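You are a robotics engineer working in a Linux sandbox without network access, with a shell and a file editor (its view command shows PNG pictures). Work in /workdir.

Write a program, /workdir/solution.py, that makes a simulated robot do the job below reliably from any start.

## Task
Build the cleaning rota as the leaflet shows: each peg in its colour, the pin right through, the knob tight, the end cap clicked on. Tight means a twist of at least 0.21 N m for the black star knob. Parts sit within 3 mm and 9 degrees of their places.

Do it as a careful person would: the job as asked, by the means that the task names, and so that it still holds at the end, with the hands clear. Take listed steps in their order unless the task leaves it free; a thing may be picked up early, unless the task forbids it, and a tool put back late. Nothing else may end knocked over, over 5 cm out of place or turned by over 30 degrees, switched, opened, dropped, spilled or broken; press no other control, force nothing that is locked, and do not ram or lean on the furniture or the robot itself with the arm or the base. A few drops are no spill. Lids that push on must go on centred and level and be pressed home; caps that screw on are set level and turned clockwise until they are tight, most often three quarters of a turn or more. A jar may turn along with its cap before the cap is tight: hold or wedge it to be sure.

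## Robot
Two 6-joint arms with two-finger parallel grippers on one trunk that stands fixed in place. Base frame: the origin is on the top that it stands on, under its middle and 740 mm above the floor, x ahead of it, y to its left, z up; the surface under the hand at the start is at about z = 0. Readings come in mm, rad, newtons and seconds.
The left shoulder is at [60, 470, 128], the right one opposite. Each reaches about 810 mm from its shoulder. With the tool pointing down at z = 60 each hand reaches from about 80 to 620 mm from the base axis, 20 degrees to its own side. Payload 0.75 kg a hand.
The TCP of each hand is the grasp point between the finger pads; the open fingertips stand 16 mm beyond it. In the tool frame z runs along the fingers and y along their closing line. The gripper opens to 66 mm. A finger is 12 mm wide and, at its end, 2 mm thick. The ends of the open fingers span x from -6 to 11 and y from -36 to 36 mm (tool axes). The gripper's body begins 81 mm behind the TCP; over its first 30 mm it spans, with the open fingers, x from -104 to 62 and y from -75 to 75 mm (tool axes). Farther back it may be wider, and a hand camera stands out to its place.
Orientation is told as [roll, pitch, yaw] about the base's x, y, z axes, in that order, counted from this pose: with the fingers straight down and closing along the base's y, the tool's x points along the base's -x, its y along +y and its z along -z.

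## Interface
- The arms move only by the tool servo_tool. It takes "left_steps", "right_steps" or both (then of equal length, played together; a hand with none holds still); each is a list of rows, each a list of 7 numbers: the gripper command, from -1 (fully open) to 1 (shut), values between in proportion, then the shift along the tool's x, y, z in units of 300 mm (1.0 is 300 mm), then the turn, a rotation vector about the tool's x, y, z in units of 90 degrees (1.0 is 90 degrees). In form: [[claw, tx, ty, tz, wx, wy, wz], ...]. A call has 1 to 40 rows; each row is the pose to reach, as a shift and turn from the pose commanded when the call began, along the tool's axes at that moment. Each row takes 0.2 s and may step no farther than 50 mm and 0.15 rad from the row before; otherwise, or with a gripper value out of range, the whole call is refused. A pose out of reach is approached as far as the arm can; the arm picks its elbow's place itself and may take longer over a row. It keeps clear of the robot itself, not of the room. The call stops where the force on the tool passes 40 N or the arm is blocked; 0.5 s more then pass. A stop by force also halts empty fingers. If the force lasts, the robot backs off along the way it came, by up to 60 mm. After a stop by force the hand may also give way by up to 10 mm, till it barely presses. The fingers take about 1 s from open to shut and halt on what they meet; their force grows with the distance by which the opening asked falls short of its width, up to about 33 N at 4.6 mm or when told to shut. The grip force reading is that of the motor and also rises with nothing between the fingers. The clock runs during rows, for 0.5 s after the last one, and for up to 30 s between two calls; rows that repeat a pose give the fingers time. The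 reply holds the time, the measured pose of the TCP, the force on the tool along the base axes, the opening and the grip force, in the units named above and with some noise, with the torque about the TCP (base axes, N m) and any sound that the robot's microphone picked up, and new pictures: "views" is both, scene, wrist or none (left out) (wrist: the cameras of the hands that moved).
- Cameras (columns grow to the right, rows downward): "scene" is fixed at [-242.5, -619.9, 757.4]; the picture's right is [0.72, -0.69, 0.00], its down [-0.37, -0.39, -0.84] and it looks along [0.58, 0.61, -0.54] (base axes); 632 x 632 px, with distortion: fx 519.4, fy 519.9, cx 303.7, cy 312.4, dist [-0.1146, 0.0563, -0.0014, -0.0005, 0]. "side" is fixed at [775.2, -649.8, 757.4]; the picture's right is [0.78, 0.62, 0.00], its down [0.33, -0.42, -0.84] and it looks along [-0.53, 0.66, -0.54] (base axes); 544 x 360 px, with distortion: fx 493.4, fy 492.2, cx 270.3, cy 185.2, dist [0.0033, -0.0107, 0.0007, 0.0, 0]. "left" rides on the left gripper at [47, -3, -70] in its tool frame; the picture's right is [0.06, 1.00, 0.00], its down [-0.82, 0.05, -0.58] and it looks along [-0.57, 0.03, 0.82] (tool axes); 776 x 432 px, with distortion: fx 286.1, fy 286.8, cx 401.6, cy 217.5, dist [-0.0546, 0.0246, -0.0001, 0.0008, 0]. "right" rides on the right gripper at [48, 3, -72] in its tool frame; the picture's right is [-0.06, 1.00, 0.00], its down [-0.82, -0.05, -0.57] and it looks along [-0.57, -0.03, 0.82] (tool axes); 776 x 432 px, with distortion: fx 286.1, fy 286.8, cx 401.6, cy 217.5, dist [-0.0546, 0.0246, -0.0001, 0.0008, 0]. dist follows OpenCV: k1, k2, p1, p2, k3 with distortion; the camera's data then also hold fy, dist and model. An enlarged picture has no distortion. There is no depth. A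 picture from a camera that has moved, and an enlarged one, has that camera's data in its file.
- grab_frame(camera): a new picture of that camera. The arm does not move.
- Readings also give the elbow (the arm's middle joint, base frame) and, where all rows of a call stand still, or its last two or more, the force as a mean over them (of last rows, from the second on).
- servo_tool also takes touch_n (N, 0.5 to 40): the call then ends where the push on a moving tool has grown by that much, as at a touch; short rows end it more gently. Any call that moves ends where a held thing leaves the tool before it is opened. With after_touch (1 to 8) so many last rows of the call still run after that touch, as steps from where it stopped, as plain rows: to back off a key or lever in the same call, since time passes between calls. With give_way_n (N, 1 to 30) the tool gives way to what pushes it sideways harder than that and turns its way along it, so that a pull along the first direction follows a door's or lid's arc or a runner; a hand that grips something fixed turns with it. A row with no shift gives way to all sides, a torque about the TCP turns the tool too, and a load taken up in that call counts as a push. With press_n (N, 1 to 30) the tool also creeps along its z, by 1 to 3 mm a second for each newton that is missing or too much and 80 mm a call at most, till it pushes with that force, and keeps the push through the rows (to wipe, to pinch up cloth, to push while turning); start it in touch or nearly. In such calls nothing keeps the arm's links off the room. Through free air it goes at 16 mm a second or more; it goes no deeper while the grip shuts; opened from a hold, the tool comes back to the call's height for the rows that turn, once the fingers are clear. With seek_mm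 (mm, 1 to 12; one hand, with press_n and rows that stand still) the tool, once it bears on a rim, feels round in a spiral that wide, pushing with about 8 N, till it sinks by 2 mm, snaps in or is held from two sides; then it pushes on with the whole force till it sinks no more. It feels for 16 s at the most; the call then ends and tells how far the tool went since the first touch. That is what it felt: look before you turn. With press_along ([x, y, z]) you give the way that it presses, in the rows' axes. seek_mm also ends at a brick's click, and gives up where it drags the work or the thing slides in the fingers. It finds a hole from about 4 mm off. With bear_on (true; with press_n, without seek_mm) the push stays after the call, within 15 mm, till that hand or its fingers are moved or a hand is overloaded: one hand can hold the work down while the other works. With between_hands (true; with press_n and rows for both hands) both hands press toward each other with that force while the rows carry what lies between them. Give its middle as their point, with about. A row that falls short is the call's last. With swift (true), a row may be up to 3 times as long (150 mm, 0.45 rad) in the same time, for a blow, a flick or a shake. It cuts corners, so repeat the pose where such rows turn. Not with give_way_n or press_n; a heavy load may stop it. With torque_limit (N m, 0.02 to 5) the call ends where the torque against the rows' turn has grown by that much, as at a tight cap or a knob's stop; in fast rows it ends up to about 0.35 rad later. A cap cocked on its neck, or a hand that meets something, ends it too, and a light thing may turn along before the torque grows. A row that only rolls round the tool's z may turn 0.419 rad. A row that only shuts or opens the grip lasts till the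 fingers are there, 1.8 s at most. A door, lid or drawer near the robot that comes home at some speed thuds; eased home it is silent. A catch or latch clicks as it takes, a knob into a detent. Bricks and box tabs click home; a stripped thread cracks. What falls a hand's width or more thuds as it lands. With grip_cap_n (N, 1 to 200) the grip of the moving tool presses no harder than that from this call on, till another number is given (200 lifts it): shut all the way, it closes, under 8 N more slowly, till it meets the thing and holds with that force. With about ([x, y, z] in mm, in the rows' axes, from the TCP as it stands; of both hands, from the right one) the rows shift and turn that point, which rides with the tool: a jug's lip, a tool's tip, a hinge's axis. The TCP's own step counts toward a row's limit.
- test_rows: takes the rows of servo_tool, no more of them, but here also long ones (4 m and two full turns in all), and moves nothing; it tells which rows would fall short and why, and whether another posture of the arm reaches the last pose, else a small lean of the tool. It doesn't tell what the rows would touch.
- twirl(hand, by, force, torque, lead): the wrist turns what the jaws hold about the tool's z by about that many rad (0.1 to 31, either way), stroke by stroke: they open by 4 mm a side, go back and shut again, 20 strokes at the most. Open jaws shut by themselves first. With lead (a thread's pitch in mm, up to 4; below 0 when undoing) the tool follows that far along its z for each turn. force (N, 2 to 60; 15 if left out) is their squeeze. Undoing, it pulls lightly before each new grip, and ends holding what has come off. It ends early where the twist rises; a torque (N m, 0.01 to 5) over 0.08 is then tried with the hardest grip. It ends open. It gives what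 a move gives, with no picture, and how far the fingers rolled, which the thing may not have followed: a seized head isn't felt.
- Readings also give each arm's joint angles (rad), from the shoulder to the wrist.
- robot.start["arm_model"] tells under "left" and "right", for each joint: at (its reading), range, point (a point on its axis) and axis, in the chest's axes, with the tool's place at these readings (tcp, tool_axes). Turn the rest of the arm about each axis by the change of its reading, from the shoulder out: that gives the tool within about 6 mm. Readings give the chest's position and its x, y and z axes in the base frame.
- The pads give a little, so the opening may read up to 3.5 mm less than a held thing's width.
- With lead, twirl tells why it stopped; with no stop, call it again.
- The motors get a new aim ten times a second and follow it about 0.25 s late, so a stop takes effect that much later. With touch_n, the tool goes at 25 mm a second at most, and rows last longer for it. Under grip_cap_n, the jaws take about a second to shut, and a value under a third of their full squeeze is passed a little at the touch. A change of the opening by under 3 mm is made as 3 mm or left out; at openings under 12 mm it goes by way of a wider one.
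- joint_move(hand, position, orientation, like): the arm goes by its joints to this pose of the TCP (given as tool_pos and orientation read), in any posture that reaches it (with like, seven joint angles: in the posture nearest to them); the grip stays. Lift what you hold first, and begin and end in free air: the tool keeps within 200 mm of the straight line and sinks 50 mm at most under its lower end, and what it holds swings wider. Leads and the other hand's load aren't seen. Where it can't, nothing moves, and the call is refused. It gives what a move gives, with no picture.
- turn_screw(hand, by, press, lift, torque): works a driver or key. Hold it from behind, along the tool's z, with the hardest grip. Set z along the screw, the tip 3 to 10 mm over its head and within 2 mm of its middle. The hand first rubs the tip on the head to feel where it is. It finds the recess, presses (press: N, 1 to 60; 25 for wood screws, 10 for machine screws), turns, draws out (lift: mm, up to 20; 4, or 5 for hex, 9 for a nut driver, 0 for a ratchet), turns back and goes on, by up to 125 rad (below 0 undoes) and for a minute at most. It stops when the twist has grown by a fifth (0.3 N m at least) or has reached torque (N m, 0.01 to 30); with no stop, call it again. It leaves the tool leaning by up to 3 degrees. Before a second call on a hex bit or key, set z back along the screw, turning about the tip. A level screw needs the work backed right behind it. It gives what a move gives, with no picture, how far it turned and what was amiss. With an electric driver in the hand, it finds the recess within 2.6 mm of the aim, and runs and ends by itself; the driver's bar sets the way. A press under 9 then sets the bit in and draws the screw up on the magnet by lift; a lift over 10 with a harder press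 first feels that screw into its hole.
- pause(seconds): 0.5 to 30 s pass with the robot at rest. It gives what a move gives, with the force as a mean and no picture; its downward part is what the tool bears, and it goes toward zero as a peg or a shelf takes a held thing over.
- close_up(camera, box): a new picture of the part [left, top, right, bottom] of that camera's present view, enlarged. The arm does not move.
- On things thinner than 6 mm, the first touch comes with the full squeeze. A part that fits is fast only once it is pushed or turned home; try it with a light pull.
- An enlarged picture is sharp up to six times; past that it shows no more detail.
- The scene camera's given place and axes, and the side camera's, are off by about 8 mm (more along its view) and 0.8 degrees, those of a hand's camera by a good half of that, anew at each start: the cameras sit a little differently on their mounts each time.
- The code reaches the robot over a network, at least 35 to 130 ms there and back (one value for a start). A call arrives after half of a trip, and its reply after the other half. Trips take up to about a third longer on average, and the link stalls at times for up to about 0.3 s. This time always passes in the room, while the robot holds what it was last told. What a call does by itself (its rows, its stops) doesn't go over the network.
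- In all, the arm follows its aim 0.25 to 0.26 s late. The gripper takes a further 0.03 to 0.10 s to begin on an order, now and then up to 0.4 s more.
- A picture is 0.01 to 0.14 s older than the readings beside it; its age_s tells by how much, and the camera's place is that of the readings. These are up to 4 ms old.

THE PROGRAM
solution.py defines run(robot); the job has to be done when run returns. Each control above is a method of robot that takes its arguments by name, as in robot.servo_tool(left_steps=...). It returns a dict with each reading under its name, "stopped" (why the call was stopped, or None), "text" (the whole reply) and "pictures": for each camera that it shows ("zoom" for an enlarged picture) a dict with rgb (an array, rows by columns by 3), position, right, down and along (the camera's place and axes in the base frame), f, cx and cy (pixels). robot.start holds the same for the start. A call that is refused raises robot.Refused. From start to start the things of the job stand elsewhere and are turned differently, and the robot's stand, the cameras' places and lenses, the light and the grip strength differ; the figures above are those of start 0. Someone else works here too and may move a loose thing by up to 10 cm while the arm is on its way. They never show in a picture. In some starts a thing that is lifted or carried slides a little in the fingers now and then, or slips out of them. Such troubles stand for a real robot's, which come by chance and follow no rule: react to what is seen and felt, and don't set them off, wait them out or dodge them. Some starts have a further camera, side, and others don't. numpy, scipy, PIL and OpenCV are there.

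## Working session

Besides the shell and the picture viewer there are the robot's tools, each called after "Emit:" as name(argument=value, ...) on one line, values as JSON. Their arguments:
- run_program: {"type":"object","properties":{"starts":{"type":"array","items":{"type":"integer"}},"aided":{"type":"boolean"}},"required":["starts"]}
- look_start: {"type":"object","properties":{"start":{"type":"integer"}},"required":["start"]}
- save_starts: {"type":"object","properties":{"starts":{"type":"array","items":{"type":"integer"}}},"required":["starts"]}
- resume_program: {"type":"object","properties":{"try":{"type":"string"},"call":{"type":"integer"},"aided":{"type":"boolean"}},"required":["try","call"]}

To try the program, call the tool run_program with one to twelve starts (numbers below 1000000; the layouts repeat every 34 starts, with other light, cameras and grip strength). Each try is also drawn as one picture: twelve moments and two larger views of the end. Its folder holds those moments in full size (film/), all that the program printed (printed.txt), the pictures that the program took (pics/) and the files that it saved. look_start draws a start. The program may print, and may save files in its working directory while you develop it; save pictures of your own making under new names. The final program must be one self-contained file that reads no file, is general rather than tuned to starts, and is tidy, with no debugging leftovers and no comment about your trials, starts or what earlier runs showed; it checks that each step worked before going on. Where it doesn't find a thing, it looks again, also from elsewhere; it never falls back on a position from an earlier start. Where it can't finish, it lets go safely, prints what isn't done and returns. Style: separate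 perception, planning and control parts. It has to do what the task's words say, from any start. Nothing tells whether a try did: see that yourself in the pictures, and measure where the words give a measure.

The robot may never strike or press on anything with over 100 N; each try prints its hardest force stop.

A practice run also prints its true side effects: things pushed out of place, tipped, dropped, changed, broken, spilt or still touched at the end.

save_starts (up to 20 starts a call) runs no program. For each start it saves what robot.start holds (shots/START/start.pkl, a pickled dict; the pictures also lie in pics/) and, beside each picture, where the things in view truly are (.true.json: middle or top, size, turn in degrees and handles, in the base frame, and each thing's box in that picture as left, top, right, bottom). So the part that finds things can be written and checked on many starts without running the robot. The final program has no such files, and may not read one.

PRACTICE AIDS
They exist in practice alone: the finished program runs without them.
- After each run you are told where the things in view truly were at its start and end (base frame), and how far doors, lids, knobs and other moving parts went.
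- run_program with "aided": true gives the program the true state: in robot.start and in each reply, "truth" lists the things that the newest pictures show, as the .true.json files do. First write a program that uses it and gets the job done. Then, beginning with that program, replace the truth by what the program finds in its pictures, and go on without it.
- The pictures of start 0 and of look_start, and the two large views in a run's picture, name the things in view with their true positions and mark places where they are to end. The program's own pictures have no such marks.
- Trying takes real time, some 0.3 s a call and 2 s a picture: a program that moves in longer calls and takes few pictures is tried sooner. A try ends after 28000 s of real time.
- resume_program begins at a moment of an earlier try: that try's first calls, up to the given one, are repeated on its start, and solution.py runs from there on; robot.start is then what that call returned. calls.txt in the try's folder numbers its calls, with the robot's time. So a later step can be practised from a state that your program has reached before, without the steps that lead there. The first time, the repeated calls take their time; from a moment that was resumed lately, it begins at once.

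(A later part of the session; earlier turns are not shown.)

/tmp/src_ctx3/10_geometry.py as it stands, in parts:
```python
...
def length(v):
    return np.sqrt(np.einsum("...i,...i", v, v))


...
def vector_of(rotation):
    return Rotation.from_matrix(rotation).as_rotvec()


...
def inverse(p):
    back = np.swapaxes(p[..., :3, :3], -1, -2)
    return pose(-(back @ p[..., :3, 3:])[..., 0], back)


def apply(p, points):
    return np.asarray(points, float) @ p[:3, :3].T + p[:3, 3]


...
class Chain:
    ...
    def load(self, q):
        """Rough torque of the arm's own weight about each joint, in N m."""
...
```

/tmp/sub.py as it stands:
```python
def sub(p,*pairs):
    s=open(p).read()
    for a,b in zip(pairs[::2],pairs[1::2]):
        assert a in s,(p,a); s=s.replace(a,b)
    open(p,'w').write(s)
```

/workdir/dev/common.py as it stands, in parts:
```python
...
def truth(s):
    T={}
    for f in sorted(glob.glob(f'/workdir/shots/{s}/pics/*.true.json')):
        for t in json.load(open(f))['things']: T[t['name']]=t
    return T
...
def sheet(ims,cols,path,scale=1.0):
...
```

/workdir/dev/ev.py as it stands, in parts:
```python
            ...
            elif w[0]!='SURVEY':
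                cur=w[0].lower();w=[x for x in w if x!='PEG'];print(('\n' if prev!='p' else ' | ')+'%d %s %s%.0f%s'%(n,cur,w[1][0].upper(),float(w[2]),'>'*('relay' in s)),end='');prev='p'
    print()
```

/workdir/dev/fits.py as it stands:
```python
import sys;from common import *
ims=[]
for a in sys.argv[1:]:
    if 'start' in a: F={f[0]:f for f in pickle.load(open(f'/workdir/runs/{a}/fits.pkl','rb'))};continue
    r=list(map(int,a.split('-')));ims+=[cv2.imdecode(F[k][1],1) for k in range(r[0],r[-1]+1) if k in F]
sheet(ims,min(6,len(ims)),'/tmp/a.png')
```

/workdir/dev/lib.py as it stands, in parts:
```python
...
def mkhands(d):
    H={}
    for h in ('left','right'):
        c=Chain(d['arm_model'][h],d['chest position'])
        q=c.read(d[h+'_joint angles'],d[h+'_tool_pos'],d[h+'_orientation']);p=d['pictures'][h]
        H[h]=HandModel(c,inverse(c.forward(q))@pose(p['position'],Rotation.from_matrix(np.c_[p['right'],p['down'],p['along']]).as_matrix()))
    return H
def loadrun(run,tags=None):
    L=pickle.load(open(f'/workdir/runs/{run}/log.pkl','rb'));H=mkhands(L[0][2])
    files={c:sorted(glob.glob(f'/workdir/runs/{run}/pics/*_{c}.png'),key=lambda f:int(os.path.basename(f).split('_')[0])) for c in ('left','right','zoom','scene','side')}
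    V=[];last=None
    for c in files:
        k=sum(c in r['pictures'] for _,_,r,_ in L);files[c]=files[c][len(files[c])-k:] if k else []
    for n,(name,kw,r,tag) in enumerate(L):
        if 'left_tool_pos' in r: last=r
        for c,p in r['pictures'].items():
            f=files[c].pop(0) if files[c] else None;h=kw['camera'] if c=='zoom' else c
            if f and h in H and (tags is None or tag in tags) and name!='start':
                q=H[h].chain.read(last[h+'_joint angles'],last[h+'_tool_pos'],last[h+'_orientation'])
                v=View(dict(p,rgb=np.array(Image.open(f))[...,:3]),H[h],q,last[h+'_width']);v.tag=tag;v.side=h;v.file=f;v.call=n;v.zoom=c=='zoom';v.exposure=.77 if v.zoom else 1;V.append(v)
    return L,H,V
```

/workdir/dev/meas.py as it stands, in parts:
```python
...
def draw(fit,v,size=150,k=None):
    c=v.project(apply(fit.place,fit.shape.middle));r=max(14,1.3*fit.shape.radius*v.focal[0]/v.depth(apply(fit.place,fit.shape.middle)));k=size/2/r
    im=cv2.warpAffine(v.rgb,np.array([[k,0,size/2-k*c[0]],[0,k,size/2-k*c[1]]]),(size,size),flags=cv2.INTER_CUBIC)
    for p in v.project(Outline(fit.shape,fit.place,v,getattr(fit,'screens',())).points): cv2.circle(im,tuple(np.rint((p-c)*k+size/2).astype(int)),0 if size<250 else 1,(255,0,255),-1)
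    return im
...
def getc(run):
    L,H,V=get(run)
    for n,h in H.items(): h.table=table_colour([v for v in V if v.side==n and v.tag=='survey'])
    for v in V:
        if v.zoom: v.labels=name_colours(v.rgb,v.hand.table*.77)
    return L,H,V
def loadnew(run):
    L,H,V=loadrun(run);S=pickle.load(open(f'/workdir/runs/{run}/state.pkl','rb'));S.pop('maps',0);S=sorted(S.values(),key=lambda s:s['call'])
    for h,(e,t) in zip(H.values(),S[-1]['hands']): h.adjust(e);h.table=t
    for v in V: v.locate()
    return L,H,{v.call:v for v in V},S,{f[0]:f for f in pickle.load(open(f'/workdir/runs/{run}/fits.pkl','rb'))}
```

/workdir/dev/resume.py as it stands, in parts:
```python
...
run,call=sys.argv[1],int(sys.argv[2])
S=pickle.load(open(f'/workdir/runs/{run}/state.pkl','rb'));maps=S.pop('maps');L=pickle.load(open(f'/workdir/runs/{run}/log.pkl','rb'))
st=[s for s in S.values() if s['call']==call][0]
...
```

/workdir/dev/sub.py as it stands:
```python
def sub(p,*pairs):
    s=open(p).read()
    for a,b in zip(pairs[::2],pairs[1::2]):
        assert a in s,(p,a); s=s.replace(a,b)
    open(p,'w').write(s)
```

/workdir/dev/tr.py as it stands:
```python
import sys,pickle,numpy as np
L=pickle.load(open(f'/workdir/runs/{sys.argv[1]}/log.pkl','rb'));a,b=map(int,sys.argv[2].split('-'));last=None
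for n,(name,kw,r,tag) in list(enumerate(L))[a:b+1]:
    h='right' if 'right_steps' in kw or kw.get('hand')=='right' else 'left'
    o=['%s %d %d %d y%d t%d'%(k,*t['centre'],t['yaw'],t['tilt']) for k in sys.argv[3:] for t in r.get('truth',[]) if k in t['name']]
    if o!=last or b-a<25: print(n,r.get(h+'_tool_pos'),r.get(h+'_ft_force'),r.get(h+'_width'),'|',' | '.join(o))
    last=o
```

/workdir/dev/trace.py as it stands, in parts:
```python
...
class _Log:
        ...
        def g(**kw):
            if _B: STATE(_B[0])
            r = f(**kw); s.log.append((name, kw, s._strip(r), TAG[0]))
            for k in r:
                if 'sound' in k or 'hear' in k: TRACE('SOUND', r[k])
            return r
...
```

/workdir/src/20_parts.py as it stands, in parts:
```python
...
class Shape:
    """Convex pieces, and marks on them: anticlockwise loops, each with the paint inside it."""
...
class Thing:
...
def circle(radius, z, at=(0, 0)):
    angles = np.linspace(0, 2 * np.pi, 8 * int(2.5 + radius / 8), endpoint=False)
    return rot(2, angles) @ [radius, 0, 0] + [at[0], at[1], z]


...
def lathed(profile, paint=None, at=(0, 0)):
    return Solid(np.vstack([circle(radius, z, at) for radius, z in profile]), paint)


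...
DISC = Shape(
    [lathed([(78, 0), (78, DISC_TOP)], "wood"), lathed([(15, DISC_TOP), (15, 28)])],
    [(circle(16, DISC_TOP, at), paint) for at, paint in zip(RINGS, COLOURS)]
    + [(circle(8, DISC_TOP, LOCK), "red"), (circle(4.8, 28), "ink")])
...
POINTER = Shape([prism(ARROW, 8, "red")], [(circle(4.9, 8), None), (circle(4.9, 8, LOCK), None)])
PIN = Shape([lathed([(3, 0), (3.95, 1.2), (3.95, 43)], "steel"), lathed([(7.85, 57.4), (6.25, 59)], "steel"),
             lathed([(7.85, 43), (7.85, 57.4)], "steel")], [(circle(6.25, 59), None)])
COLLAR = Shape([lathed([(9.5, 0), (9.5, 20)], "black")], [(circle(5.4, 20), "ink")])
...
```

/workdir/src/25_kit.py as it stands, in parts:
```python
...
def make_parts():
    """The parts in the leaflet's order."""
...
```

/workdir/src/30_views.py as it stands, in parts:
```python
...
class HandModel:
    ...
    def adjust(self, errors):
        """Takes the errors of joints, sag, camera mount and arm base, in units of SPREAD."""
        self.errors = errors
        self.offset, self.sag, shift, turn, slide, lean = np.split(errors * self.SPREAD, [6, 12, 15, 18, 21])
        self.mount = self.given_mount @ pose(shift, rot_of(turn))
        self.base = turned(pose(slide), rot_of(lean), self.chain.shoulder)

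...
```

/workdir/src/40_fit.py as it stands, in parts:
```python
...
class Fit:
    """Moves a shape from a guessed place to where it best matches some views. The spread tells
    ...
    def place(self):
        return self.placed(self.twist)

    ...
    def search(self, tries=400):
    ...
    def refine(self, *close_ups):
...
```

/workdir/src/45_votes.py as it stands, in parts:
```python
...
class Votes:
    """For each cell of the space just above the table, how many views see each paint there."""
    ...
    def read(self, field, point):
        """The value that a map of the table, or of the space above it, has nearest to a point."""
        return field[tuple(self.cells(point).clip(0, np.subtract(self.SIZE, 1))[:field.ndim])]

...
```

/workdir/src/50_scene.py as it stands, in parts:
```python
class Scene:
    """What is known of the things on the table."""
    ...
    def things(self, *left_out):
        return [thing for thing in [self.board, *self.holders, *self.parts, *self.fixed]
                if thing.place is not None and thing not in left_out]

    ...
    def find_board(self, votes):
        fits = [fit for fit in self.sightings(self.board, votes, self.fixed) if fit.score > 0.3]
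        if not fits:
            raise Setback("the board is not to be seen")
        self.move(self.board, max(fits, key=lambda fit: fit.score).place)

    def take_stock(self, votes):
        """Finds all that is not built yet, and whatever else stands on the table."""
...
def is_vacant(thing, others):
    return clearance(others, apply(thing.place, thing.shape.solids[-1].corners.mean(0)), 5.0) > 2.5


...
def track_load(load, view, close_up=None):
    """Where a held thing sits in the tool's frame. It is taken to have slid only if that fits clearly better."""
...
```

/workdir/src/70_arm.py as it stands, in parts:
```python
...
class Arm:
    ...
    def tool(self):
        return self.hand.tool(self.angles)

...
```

View /tmp/a.png

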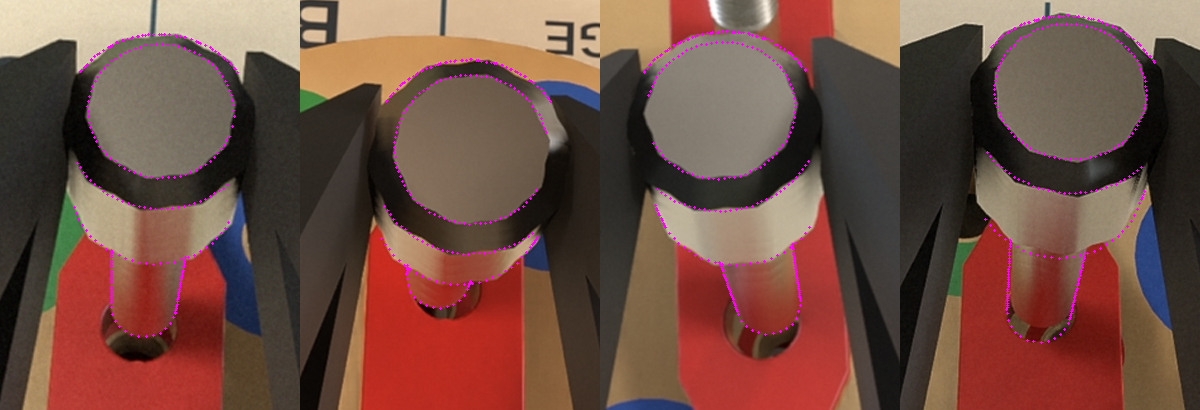

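```bash
cd /workdir/dev; python3 - <<'E'
from sub import sub
sub('../src/20_parts.py','''PIN = Shape([lathed([(3, 0), (3.95, 1.2), (3.95, 43)], "steel"), lathed([(7.85, 57.4), (6.25, 59)], "steel"),
             lathed([(7.85, 43), (7.85, 57.4)], "steel")], [(circle(6.25, 59), None)])''',
'''PIN = Shape([lathed([(3.2, 0), (4, 1), (4, 43)], "steel"), lathed([(7.85, 57), (5.9, 59)], "steel"),
             lathed([(7.85, 43), (7.85, 57)], "steel")], [(circle(5.9, 59), None)])''')
E
cat > t50.py <<'E'
from meas import *
import re
ims=[]
for run in ('019_start0','019_start1','019_start2','019_start3'):
    L,H,V,S,F=loadnew(run);S={s['call']:s for s in S};print(run);n=0;load=None
    for l in open(f'/workdir/runs/{run}/trace.txt'):
        c=int(l.split()[0])
        if 'SETBACK' in l and n: break
        if 'track pin' in l:
            k=int(re.search(r'#(\d+)',l)[1]);_,_,g,p,calls=F[k];n+=1
            sp=[2,2,.2,0,0,3] if g[2,2]<.9 else [.7,.7,1.5,1.5,1.5,1.5]
            scr=[Thing(s,S[c]['parts'][q]['place']) for q,s in (('pointer',POINTER),('disc',DISC))]
            f=Fit(PIN,g,[V[q] for q in calls],sp,screens=scr).search().refine();t=[t for t in L[c][2]['truth'] if t['name'].endswith('pin')]
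            print('  ',c,'track %.2f'%f.score,l.split()[4],f.twist*sp,'vs truth',t and apply(f.place,PIN.middle)-t[0]['centre'],'old',t and apply(p,PIN.middle)-t[0]['centre']);ims.append(draw(f,f.views[-1],250))
        if 'shut' in l: load=S[c]['load'] and S[c]['load'][0]=='pin' and Thing(PIN,S[c]['load'][1]);m=0;h0=load and load.place
        if ' held' in l and load and m<3:
            m+=1;v=V[c];z=None
            if v.zoom: z,v=v,V[c-1]
            def TRACE(*a):
                if 'held' in a[0]: print('  ',c,'held %.2f %.2f'%(a[1].score,a[4].score),a[5],end=' ')
            track_load.__globals__['TRACE']=TRACE
            load.place=track_load(load,v,z);d=inverse(h0)@load.place;print('tip',d[:3,3],np.degrees(vector_of(d[:3,:3]))[:2])
sheet(ims,6,'/tmp/a.png')
E
python3 t50.py
```

```text
019_start0
   195 track 0.53 s0.44 [-0.37 -0.66 -0.09 -0.   -0.    0.81] vs truth [-0.8   2.45 -1.36] old [-2.3   2.52 -1.31]
   202 held 0.53 0.57 [-3.13 -0.06  4.21 -0.05 -3.82  0.22] tip [ 0.13 -0.47  1.3 ] [0.21 0.07]
   204 held 0.52 0.55 [-1.87 -0.03  4.21 -0.   -4.37  0.03] tip [ 0.06 -0.85  1.45] [0.2  0.51]
   210 track 0.61 s0.51 [ 1.6  -2.72 -0.07  0.    0.   -3.93] vs truth [-0.4   1.28 -0.4 ] old [-1.93  0.5  -0.35]
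   214 track 0.56 s0.37 [ 3.52  0.7  -0.13  0.    0.    0.11] vs truth [ 1.59  1.2  -0.48] old [ 1.95  1.42 -0.47]
   222 held 0.58 0.59 [-0.76  0.57  1.32 -0.56  0.22 -0.74] tip [-0.89 -0.63 -0.41] [-0.54  0.83]
   225 held 0.58 0.60 [-1.68  0.04  2.46  0.05 -0.51  0.1 ] tip [-0.81 -0.6  -1.16] [-0.24  0.79]
   228 held 0.58 0.59 [-1.1   0.08  1.73 -0.01 -0.3  -0.03] tip [-0.71 -1.08 -2.28] [-0.15  0.8 ]
   240 track 0.71 s0.60 [ 0.32 -0.52 -0.22 -0.83 -0.19  0.28] vs truth [-1.75  1.96 -0.25] old [-1.99  1.96 -0.7 ]
   304 track 0.38 s0.13 [ 0.37  1.8   0.51 -5.67  0.83 -0.21] vs truth [-2.85  0.02 -0.66] old [-3.41 -0.14 -2.24]
019_start1
   139 track 0.57 s0.44 [ 0.46 -0.82  0.05 -0.   -0.   -1.23] vs truth [-0.57 -1.05 -1.27] old [-0.17 -1.57 -1.36]
   147 held 0.57 0.58 [ 0.31  0.09 -1.39 -0.52 -0.23 -0.5 ] tip [-0.54  0.66  0.34] [0.27 0.73]
   150 held 0.56 0.58 [ 0.22 -0.11 -0.59  0.02 -0.16  0.02] tip [-0.44  0.87  0.53] [0.41 0.7 ]
   153 held 0.56 0.55 [ 0.25 -0.04 -1.05 -0.02 -0.64 -0.05] tip [-0.43  1.03  1.14] [0.43 0.73]
019_start2
   245 track 0.52 s0.41 [-0.21  1.85 -0.06  0.    0.    1.11] vs truth [-0.02  2.63 -0.79] old [-0.61  3.27 -0.79]
   252 held 0.66 0.68 [-1.24  0.13  2.53 -0.05  0.39 -0.09] tip [-0.29 -0.88 -0.94] [-0.55  0.13]
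   256 held 0.55 0.55 [-0.76 -0.09  1.26  0.   -0.23 -0.02] tip [-0.26 -1.   -1.46] [-0.39  0.15]
   259 held 0.54 0.54 [-0.28 -0.08  0.51  0.08 -0.09  0.12] tip [-0.2  -1.29 -1.98] [-0.4   0.14]
   307 track 0.66 s0.46 [ 0.17  0.22  0.25  0.01  0.43 -0.03] vs truth [-0.24  0.45  0.51] old [-0.1   0.31 -0.11]
019_start3
   153 track 0.59 s0.42 [-1.43  0.85  0.03  0.    0.   -0.05] vs truth [-1.66  3.48 -0.9 ] old [-1.67  3.43 -0.95]
   160 held 0.64 0.64 [ 0.01 -0.37 -0.2  -0.04  0.38  0.16] tip [-0.34  0.04  0.03] [ 0.26 -0.05]
   162 held 0.59 0.59 [-0.03 -0.06 -0.02  0.01  0.41  0.11] tip [-0.4   0.14  0.05] [ 0.54 -0.03]
   168 track 0.47 s0.42 [ 2.93  5.17 -0.09  0.    0.   -0.5 ] vs truth [-1.07  2.17 -0.42] old [-1.33  2.89 -0.39]
   171 track 0.50 s0.41 [-0.43 -1.16 -0.05 -0.   -0.    0.69] vs truth [-1.76  1.73 -0.44] old [-2.01  1.66 -0.44]
   178 held 0.56 0.56 [-0.87 -0.39  1.71 -0.08 -0.2  -0.05] tip [ 0.49 -0.05 -0.64] [0.06 0.16]
   181 held 0.55 0.56 [-0.7   0.07  1.31  0.01  0.06  0.05] tip [ 0.64 -0.37 -1.19] [-0.06  0.09]
   184 held 0.56 0.56 [-0.46 -0.15 -0.78  0.18 -1.8   0.25] tip [ 0.89 -0.61 -1.92] [ 0.09 -0.01]
   196 track 0.65 s0.50 [ 0.36  0.22 -0.84 -0.22  0.58 -0.22] vs truth [-1.49  3.22 -0.22] old [-1.74  3.17 -1.25]
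```

View /tmp/a.png

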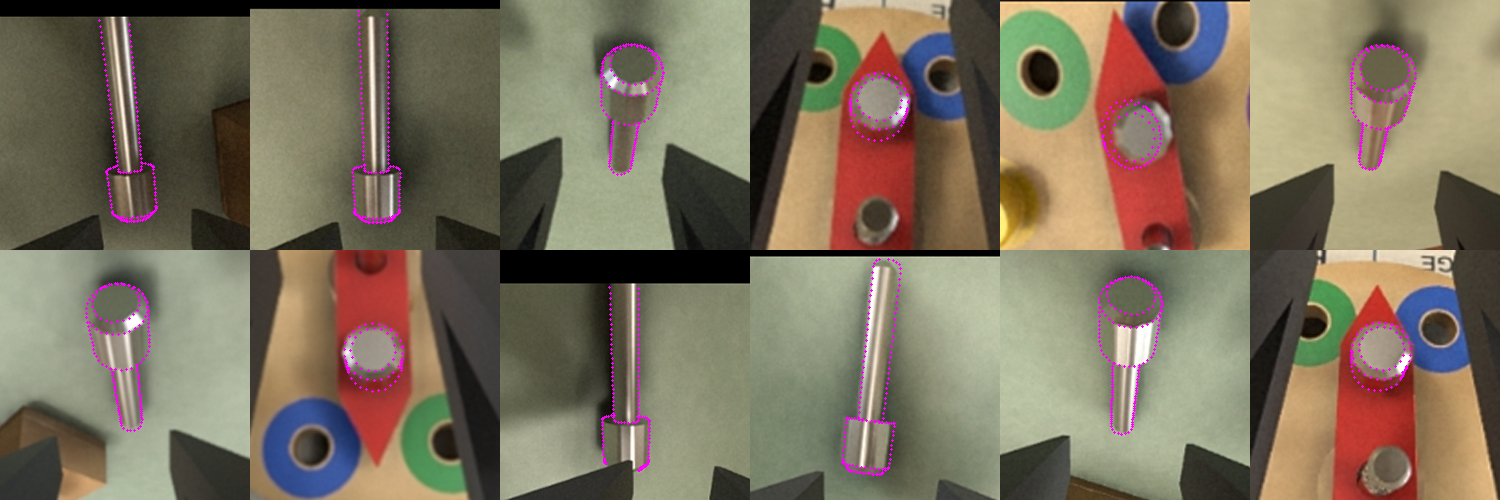

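```bash
cd /workdir/dev; cat t22.sh t22.py; time bash t22.sh pin 2>&1 | cut -c1-200
```

```text
python3 t22.py "$1" 8 16 17 19 26 27 > /tmp/o2 & python3 t22.py "$1" 0 1 2 3 4 5; wait; cat /tmp/o2
python3 -c "
from common import *
sheet([Image.open('/tmp/p0.png'),Image.open('/tmp/p8.png')],2,'/tmp/a.png')"
from meas import *
def tname(T,n): return [t for k,t in T.items() if k.replace(' room','').endswith(n)]
def topmap(sc,W):
    im=PAL[W.counts[...,2].argmax(0)]*(W.total[...,2:3]>0);im=cv2.resize(im,None,fx=2,fy=2,interpolation=cv2.INTER_NEAREST)
    for th in sc.obstacles():
        for so in th.shape.solids: cv2.polylines(im,[cv2.convexHull(np.rint(2*(apply(th.place,so.corners)-W.CORNER)/W.CELL+.5)[:,1::-1].astype(np.int32))],True,(0,255,255) if th in sc.clutter else (255,0,255))
    return im[::-1,::-1]
if __name__=='__main__':
  ims=[]
  for s in map(int,sys.argv[2:]):
    L,H,V=getc(f'005_start{s}');V=[v for v in V if v.tag=='survey'];T=truth(s)
    t=time.time();W=Votes(V);sc=Scene(make_parts(),[h.chain.shoulder for h in H.values()]);sc.take_stock(W);o=[]
    pr=np.array([(p.middle,tname(T,p.name)[0]['centre']) for p in sc.parts if tname(T,p.name) and p.place is not None]);pr=pr[length(pr[:,0]-pr[:,1])<13]
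    a,b=pr[:,1,:2]@[1,1j],pr[:,0,:2]@[1,1j];c=np.polyfit(a,b,1);G=pose([c[1].real,c[1].imag,0],rot(2,np.angle(c[0]))*[abs(c[0]),abs(c[0]),1])
    for p in sc.holders+sc.parts:
        tt=tname(T,p.name);e=length(p.middle-apply(G,tt[0]['centre'])) if tt and p.place is not None else 0
        riv=max([f.score for q,f in sc.fits if q is p and p.place is not None and length(f.place[:3,3]-p.place[:3,3])>4]+[0])
        if e>3 or p.score<riv+.15 or p.score<.5: o.append('%s %.0f/%.0f%s'%(p.name[:3],100*p.score,100*riv,' !!%.0f'%e if e>3 else ''))
        if p.name==sys.argv[1]:
            f=Fit(p.shape,p.place if e<8 and p.place is not None else G@true_places(tt[0])[0],V,[0]*6);ims+=[draw(f,v,125) for v in (f.views*3)[:6]]
    o.append('PIN '+' '.join('%.0f(z%.0f,t%.0f,e%.0f)'%(100*f.score,f.place[2,3],np.degrees(np.arccos(min(1,f.place[2,2]))),length(apply(f.place,PIN.middle)-apply(G,T['lock pin']['centre']))) for f in (lambda F:F[:2])(sorted([f for q,f in sc.fits if q.name=='pin' and is_vacant(f,sc.things(q))],key=lambda f:-f.score))))
    print(s,'%.0fs'%(time.time()-t),len(sc.fits),'scale %.4f'%abs(c[0]),*o,flush=True)
  sheet(ims,6,'/tmp/p%s.png'%sys.argv[2])
0 18s 102 scale 0.9988 poi 60/47 pin 53/40 cap 85/70 PIN 53(z3,t84,e1) 40(z4,t84,e2)
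1 18s 111 scale 1.0010 poi 68/53 pin 48/33 whi 67/58 cap 90/75 PIN 48(z3,t84,e2) 33(z5,t0,e165)
2 16s 98 scale 1.0006 pin 47/38 whi 66/57 cap 90/76 PIN 47(z4,t84,e1) 38(z3,t60,e12)
3 17s 110 scale 1.0020 pin 49/39 whi 69/59 PIN 49(z4,t84,e1) 39(z3,t60,e442)
4 15s 94 scale 1.0037 poi 67/52 whi 71/59 cap 87/73 PIN 61(z6,t0,e1) 36(z2,t60,e453)
5 15s 98 scale 1.0003 poi 60/48 pin 53/40 cap 86/71 PIN 53(z3,t84,e1) 40(z4,t84,e2)
8 18s 106 scale 1.0022 poi 60/45 pin 54/41 whi 72/60 PIN 54(z4,t84,e0) 41(z3,t84,e1)
16 17s 94 scale 1.0009 poi 68/53 pin 50/39 whi 70/55 cap 90/76 PIN 50(z3,t84,e1) 39(z3,t60,e575)
17 17s 101 scale 1.0016 pin 47/39 yel 69/54 whi 71/61 cap 89/76 PIN 47(z3,t84,e1) 39(z3,t60,e469)
19 17s 92 scale 0.9993 poi 67/52 pin 53/40 whi 67/61 cap 87/73 PIN 53(z3,t84,e1) 40(z2,t60,e494)
26 16s 102 scale 0.9991 poi 59/48 pin 45/40 cap 88/74 PIN 45(z4,t84,e1) 40(z3,t60,e613)
27 16s 105 scale 1.0014 pin 49/39 whi 73/59 PIN 49(z1,t38,e1) 34(z3,t60,e451)
real	1m44.653s
user	3m26.034s
sys	0m0.867s
```

```bash
cd /workdir/dev; cat > t52.py <<'E'
from t22 import *
ims=[]
for s in map(int,sys.argv[1:]):
    L,H,V=getc(f'005_start{s}');V=[v for v in V if v.tag=='survey'];T=truth(s)
    W=Votes(V);sc=Scene(make_parts(),[h.chain.shoulder for h in H.values()]);sc.find_board(W);sc.take_stock(W);q=sc.named['pin']
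    F=sorted([f for p,f in sc.fits if p is q and is_vacant(f,sc.things(q))],key=lambda f:-f.score)
    r=[f for f in F if length(f.place[:3,3]-q.place[:3,3])>70]
    print(s,'%.2f'%F[0].score,[('%.2f'%f.score,f.place[:3,3].round(),int(np.degrees(np.arccos(f.place[2,2].clip(-1,1))))) for f in r[:2]])
    if r: ims+=[draw(r[0],v,150) for v in r[0].views[-4:]]
sheet(ims,4,'/tmp/p%s.png'%sys.argv[1])
E
python3 t52.py 3 16 17 > /tmp/o2 & python3 t52.py 19 26 1; wait; cat /tmp/o2; python3 -c "
from common import *
sheet([Image.open('/tmp/p3.png'),Image.open('/tmp/p19.png')],2,'/tmp/a.png')"
```

```text
19 0.53 [('0.40', array([545., 322.,   2.]), 59), ('0.39', array([548., 375.,   3.]), 59)]
26 0.45 [('0.40', array([536., 376.,   3.]), 59), ('0.40', array([532., 349.,   3.]), 59)]
1 0.48 [('0.33', array([439.,  23.,   5.]), 0), ('0.27', array([ 508., -359.,    4.]), 84)]
3 0.49 [('0.39', array([550., 468.,   3.]), 59), ('0.39', array([549., 551.,   3.]), 59)]
16 0.50 [('0.39', array([542., 223.,   3.]), 59), ('0.38', array([541., 302.,   2.]), 59)]
17 0.47 [('0.39', array([537., 426.,   3.]), 59), ('0.37', array([534., 351.,   3.]), 59)]
```

View /tmp/a.png

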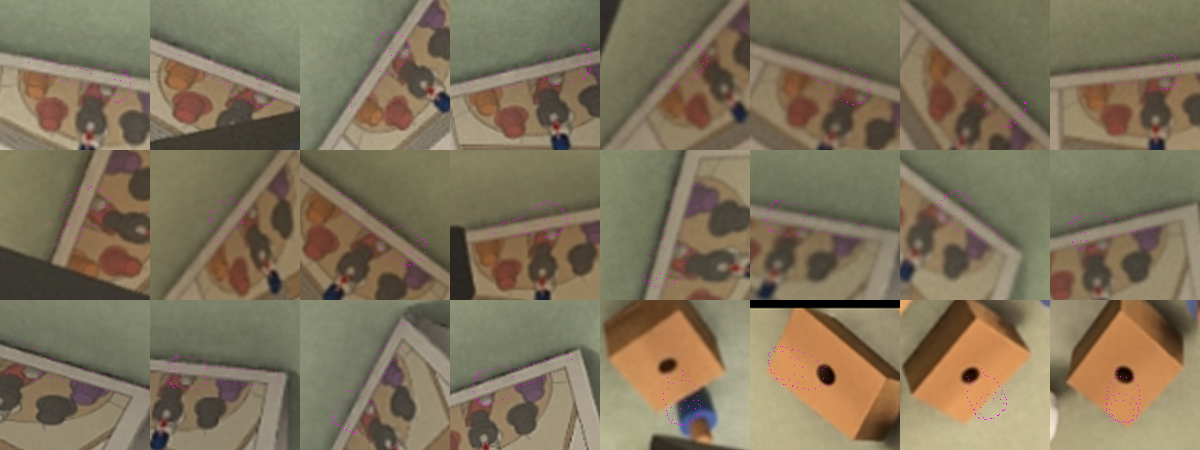

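```bash
cd /workdir/dev; awk '$1>=307 && $1<=345' ../runs/019_start2/trace.txt | cut -c1-140 | head -40;  awk '$1>=605 && $1<=626' ../runs/019_start2/trace.txt | cut -c1-140 | tail -14; awk '$1>=49 && $1<=52' ../runs/019_start0/trace.txt | cut -c1-240; python3 fits.py 019_start0 1-2
```

```text
307   track pin #132 s0.46 v0.42 [0.3 0.1 -0.4 -0.1 0 0]
307 RED PEG right 37.0 0.9  t556 cpu64
310   track red peg #133 s0.91 v0.64 [0.3 -0.1 0 0 0 0]
315   shut 19.5 [-0.2 0 -0.5] [-0.1 0.3 0.4]
317   held #134 s0.87 v0.43 [0.1 0.1 0.2 0.1 0.6 0.1] or #135 s0.88 v0.43 [0.1 0.1 0.4 0.1 0.7 0.1]
321   held #136 s0.63 v0.43 [0.5 0.1 -0.3 0.2 -0.7 0.2] or #137 s0.62 v0.43 [0.7 0.1 -0.7 0.2 -0.8 0.2]
321   track board #138 s0.81 v0.29 [0.7 0.3 0.4 -0.1 0 0.1]
321   track disc #139 s0.82 v0.44 [-0.5 -0.1 -0.2 0 -0.1 -0.6]
324   held #140 s0.58 v0.43 [0.2 0 -0.2 -0.1 0.2 -0.1] SLID #141 s0.82 v0.36 [-1.0 0.1 -6.7 0.2 -12.8 0.2]
324    zoom #142 s0.70 v0.75 [0.3 -0.1 -0.2 0.1 0.4 0.2]
324   track board #143 s0.80 v0.25 [-0.3 0 -0.1 0 0.1 0]
324   track disc #144 s0.82 v0.41 [0 0 0 0 0 0]
324    zoom #145 s0.82 v0.47 [0 0 -0.1 0 0 0]
324   lined [-0.4 8.5 -9.1] [12.6 -1.7 0.2]
325   hover 3.5 [-1.4 -1.1 -4.5]
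326   hover 2 [-0.2 -0.8 -1.4]
327   hover 0.7 [-0.2 -1.9 -2.4]
329   held #146 s0.58 v0.36 [0.2 0 -0.1 0 0.4 0.1] SLID #147 s0.73 v0.37 [1.5 1.1 -8.5 -0.3 -10.3 -0.6]
329   track board #148 s0.81 v0.29 [0.3 0 0 0 0 0]
329   track disc #149 s0.56 v0.45 [-0.8 -0.6 2.7 0 0.2 -0.7]
332   held #150 s0.56 v0.34 [1.0 -0.3 -0.1 -0.1 2.5 0] or #151 s0.55 v0.33 [1.3 -0.3 -0.9 -0.1 2.5 -0.2]
332    zoom #152 s0.52 v0.68 [0.3 0.1 -0.5 0.1 0.1 -0.1]
332   track board #153 s0.67 v0.13 [-0.1 0 0.1 0 0 0.1]
332   track disc #154 s0.60 v0.35 [-1.3 -0.6 -0.2 0 0.2 -1.2]
332    zoom #155 s0.58 v0.44 [-1.0 -0.3 -0.3 0 0.3 -1.2]
332   lined [-4.4 -3.9 -12.0] [-3.1 0.5 0]
333   hover 3.5 [1.7 -0.7 -3.3]
334   hover 2 [1.1 -1.8 -3.6]
335   hover 0.7 [0.4 -2.2 -4.7]
337   held #156 s0.47 v0.33 [0.1 -0.1 -0.1 -0.1 0.3 -0.1] or #157 s0.49 v0.33 [-0.6 0.1 1.0 0.1 0 0.2]
337   track board #158 s0.66 v0.14 [-0.2 0.1 0 0 0 0]
337   track disc #159 s0.82 v0.38 [1.2 1.2 -2.2 -0.1 -0.4 -0.2]
340   held #160 s0.46 v0.33 [0.2 0 0 0 0.6 0] or #161 s0.49 v0.33 [0.1 0.6 2.0 0.5 6.8 0.7]
340    zoom #162 s0.44 v0.69 [0.2 0.2 -0.6 -0.1 -0.2 -0.3]
340   track board #163 s0.68 v0.14 [0 -0.1 0 0 0 0]
340   track disc #164 s0.76 v0.39 [0.5 0 0.3 0.1 0.7 0]
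340    zoom #165 s0.79 v0.47 [0.5 0 0.1 0.2 0.8 0.1]
340   lined [2.6 -0.2 -11.0] [-0.2 0.6 -0.4]
341   hover 3.5 [1.0 -2.9 -5.8]
342   hover 2 [1.1 -3.8 -6.6]
617   track disc #295 s0.80 v0.34 [-0.4 0.2 -0.1 -0.1 -0.1 3.9]
620   held #296 s0.47 v0.45 [-0.1 0 -0.3 0.1 -1.1 0] SLID #297 s0.78 v0.43 [3.8 0 -1.3 0.4 8.0 0.1]
620    zoom #298 s0.71 v0.88 [0.0 -0.2 -0.1 0.4 -0.3 0.1]
620   track board #299 s0.81 v0.17 [-0.1 0.1 0.1 0 0.1 0]
620   track disc #300 s0.81 v0.30 [0 0 -0.1 0 0 0]
620    zoom #301 s0.83 v0.38 [0 0 -0.1 0 0 0]
620   lined [-7.1 -1.3 -9.2] [-3.1 7.1 0.1]
621   hover 3.5 [1.0 -1.4 0.7]
622   hover 2 [1.1 -0.6 -0.8]
623   hover 0.7 [0.1 -0.6 -1.5]
625   held #302 s0.54 v0.43 [0.1 -0.1 0.1 0.4 0.7 0.1] or #303 s0.63 v0.39 [-4.2 0 0.9 0 -9.9 0]
625   track board #304 s0.85 v0.23 [-0.1 0.2 -0.1 -0.1 0 0]
625   track disc #305 s0.83 v0.32 [0.1 -0.1 0.1 0 0 0]
625 SETBACK blue peg the pose is out of reach
49 SURVEY 24
49 found spa 0.85 dis 0.72 poi 0.58 pin 0.52 red 1.02 ora 0.81 yel 1.01 gre 0.77 blu 1.08 pur 0.80 bla 0.61 whi 1.02 col 0.63 kno 0.64 cap 0.87 pla 0.79
49 SPACER left 0.0 0.2  t107 cpu33
51   track spacer #1 s0.12 v1.00 [-2.7 -0.1 0 0 0 0]
51 SETBACK spacer it is not where it was
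```

```bash
cd /workdir/dev; python3 fits.py 019_start2 134 136 141 142 147 152 296-298 302-303 019_start0 1; python3 tr.py 019_start2 315-330 red | cut -c1-100; grep -c SLID ../runs/019_start*/trace.txt; grep SLID ../runs/019_start[03]/trace.txt | cut -c1-170
```

```text
315 [322.2, -170.6, 44.3] [1.1, 1.2, 6.1] 19.5 | red 321 -178 26 y-90 t0 | red 318 102 57 y-79 t8
316 [323.9, -169.7, 78.3] [0.6, 1.7, -6.2] 19.5 | red 322 -177 60 y-90 t2 | red 318 102 57 y-79 t8
317 [324.0, -169.6, 78.6] [1.1, 1.8, -6.7] 19.5 | red 322 -177 60 y-90 t2 | red 318 102 57 y-79 t8
318 [351.5, -43.7, 124.6] [-6.9, -8.8, -1.0] 19.5 | red 354 -42 104 y-173 t32 | red 318 102 57 y-79 
319 [397.0, 83.3, 86.5] [1.6, 0.5, 4.2] 19.5 | red 397 93 67 y100 t1 | red 318 102 57 y-79 t8
320 [396.9, 83.3, 86.2] [1.1, 0.2, 4.7] 19.5 | red 397 93 67 y100 t1 | red 318 102 57 y-79 t8
321 [396.9, 83.2, 86.0] [1.0, 0.5, 3.7] 19.5 | red 397 93 67 y100 t1 | red 318 102 57 y-79 t8
322 [400.3, 85.5, 79.9] [-5.4, -6.7, 2.1] 19.5 | red 401 95 61 y100 t0 | red 318 102 57 y-79 t8
323 [400.3, 85.5, 79.8] [-4.4, -5.7, 2.4] 19.5 | red 401 95 61 y100 t0 | red 318 102 57 y-79 t8
324 None None None | red 401 95 61 y100 t0 | red 318 102 57 y-79 t8
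325 [401.1, 95.0, 78.7] [-8.7, -11.6, -0.2] 19.5 | red 401 105 59 y100 t0 | red 318 102 57 y-79 t8
326 [400.1, 94.8, 74.1] [6.9, 8.6, 3.7] 19.5 | red 400 104 55 y100 t0 | red 318 102 58 y-79 t10
327 [400.0, 95.7, 73.9] [10.3, 12.4, 7.0] 19.5 | red 400 105 55 y100 t1 | red 319 101 58 y-78 t10
328 [400.6, 93.4, 83.8] [-5.3, -6.6, -3.2] 19.5 | red 401 103 64 y100 t0 | red 319 101 58 y-79 t10
329 [400.7, 93.5, 84.0] [-4.8, -6.7, -3.0] 19.5 | red 401 103 65 y100 t0 | red 319 101 58 y-79 t10
330 [401.8, 94.4, 78.8] [1.6, 1.0, 3.1] 19.5 | red 401 108 62 y101 t24 | red 319 101 58 y-79 t10
../runs/019_start0/trace.txt:0
../runs/019_start1/trace.txt:2
../runs/019_start2/trace.txt:6
../runs/019_start3/trace.txt:1
../runs/019_start3/trace.txt:162   held #41 s0.37 v0.65 [-0.4 -0.3 1.0 0 1.2 0.3] SLID #42 s0.51 v0.68 [-2.5 0.5 7.9 -0.2 -10.3 1.4]
```

View /tmp/a.png

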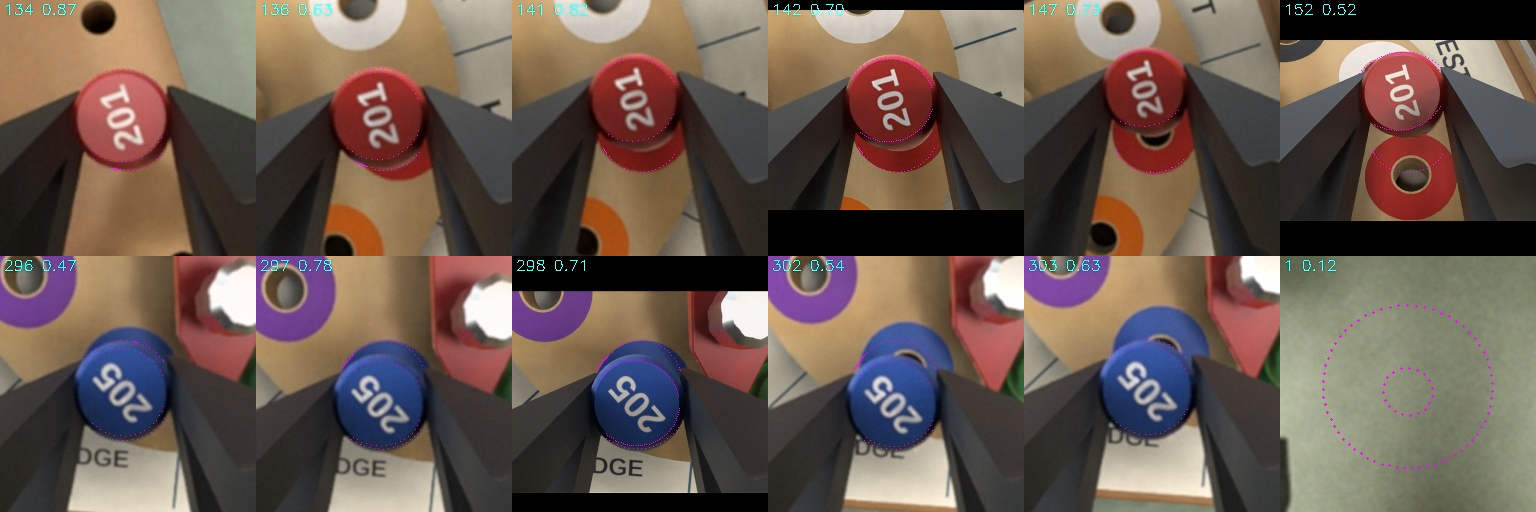

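```bash
cd /workdir/dev; python3 tr.py 019_start0 1-106 spacer | cut -c1-100; cat > slides.py <<'E'
from lib import *
for run in sys.argv[1:]:
    L=pickle.load(open(f'/workdir/runs/{run}/log.pkl','rb'));H=mkhands(L[0][2]);S=pickle.load(open(f'/workdir/runs/{run}/state.pkl','rb'));S.pop('maps')
    for h,(e,t) in zip(H.values(),S[max(S)]['hands']): h.adjust(e)
    cur=None;out=[];n=0
    for c in sorted(S):
        s=S[c];r=L[c][2];side=('left','right')[s['arm']]
        if not s['load']: cur=None;continue
        if side+'_tool_pos' not in r: continue
        name=s['load'][0];t=[t for t in r.get('truth',[]) if t['name'].replace(' room','').endswith(name)]
        if not t: continue
        T=H[side].tool(H[side].chain.read(r[side+'_joint angles'],r[side+'_tool_pos'],r[side+'_orientation']));p=np.array(t[0]['centre'],float)
        if cur is None: cur=s['load'][1];sh=[q for q in make_parts() if q.name==name][0].shape;last=None;n+=1
        P=T@cur;e=np.r_[p-apply(P,sh.middle),t[0]['tilt']-np.degrees(np.arccos(P[2,2].clip(-1,1)))]
        if last is not None and (length((e-last)[:3])>2.6 or abs(e-last)[3]>3): out.append('%d %s %s'%(c,name[:6],(e-last).round().astype(int)))
        last=e
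    print(run,n,'holds:','; '.join(out))
E
python3 slides.py 019_start{0,1,2,3}
```

```text
1 [417.2, -340.1, 251.8] [0.3, -0.8, 5.0] 66.1 | spacer 160 -46 4 y-175 t0
50 [158.5, -48.9, 61.2] [-1.7, 13.6, 0.7] 41.0 | spacer 62 -50 4 y-175 t0
019_start0 8 holds: 114 spacer [ 3 -1  0  0]; 203 pin [ 0  3 -1 -1]
019_start1 6 holds: 148 pin [-1 -3  1  0]; 274 pin [-3  1  2  1]; 349 pin [-3  0  1 -1]
019_start2 11 holds: 209 disc [-1  0 -4  0]; 253 pin [ 1  3 -1  0]; 360 red pe [0 1 1 6]; 366 red pe [0 1 0 6]; 370 red pe [ -5  -3  -5 -47]; 373 red pe [ -1   1   6 -12]; 374 red pe [-1  0  6  1]; 375 red pe [0 1 9 6]
019_start3 10 holds: 
```

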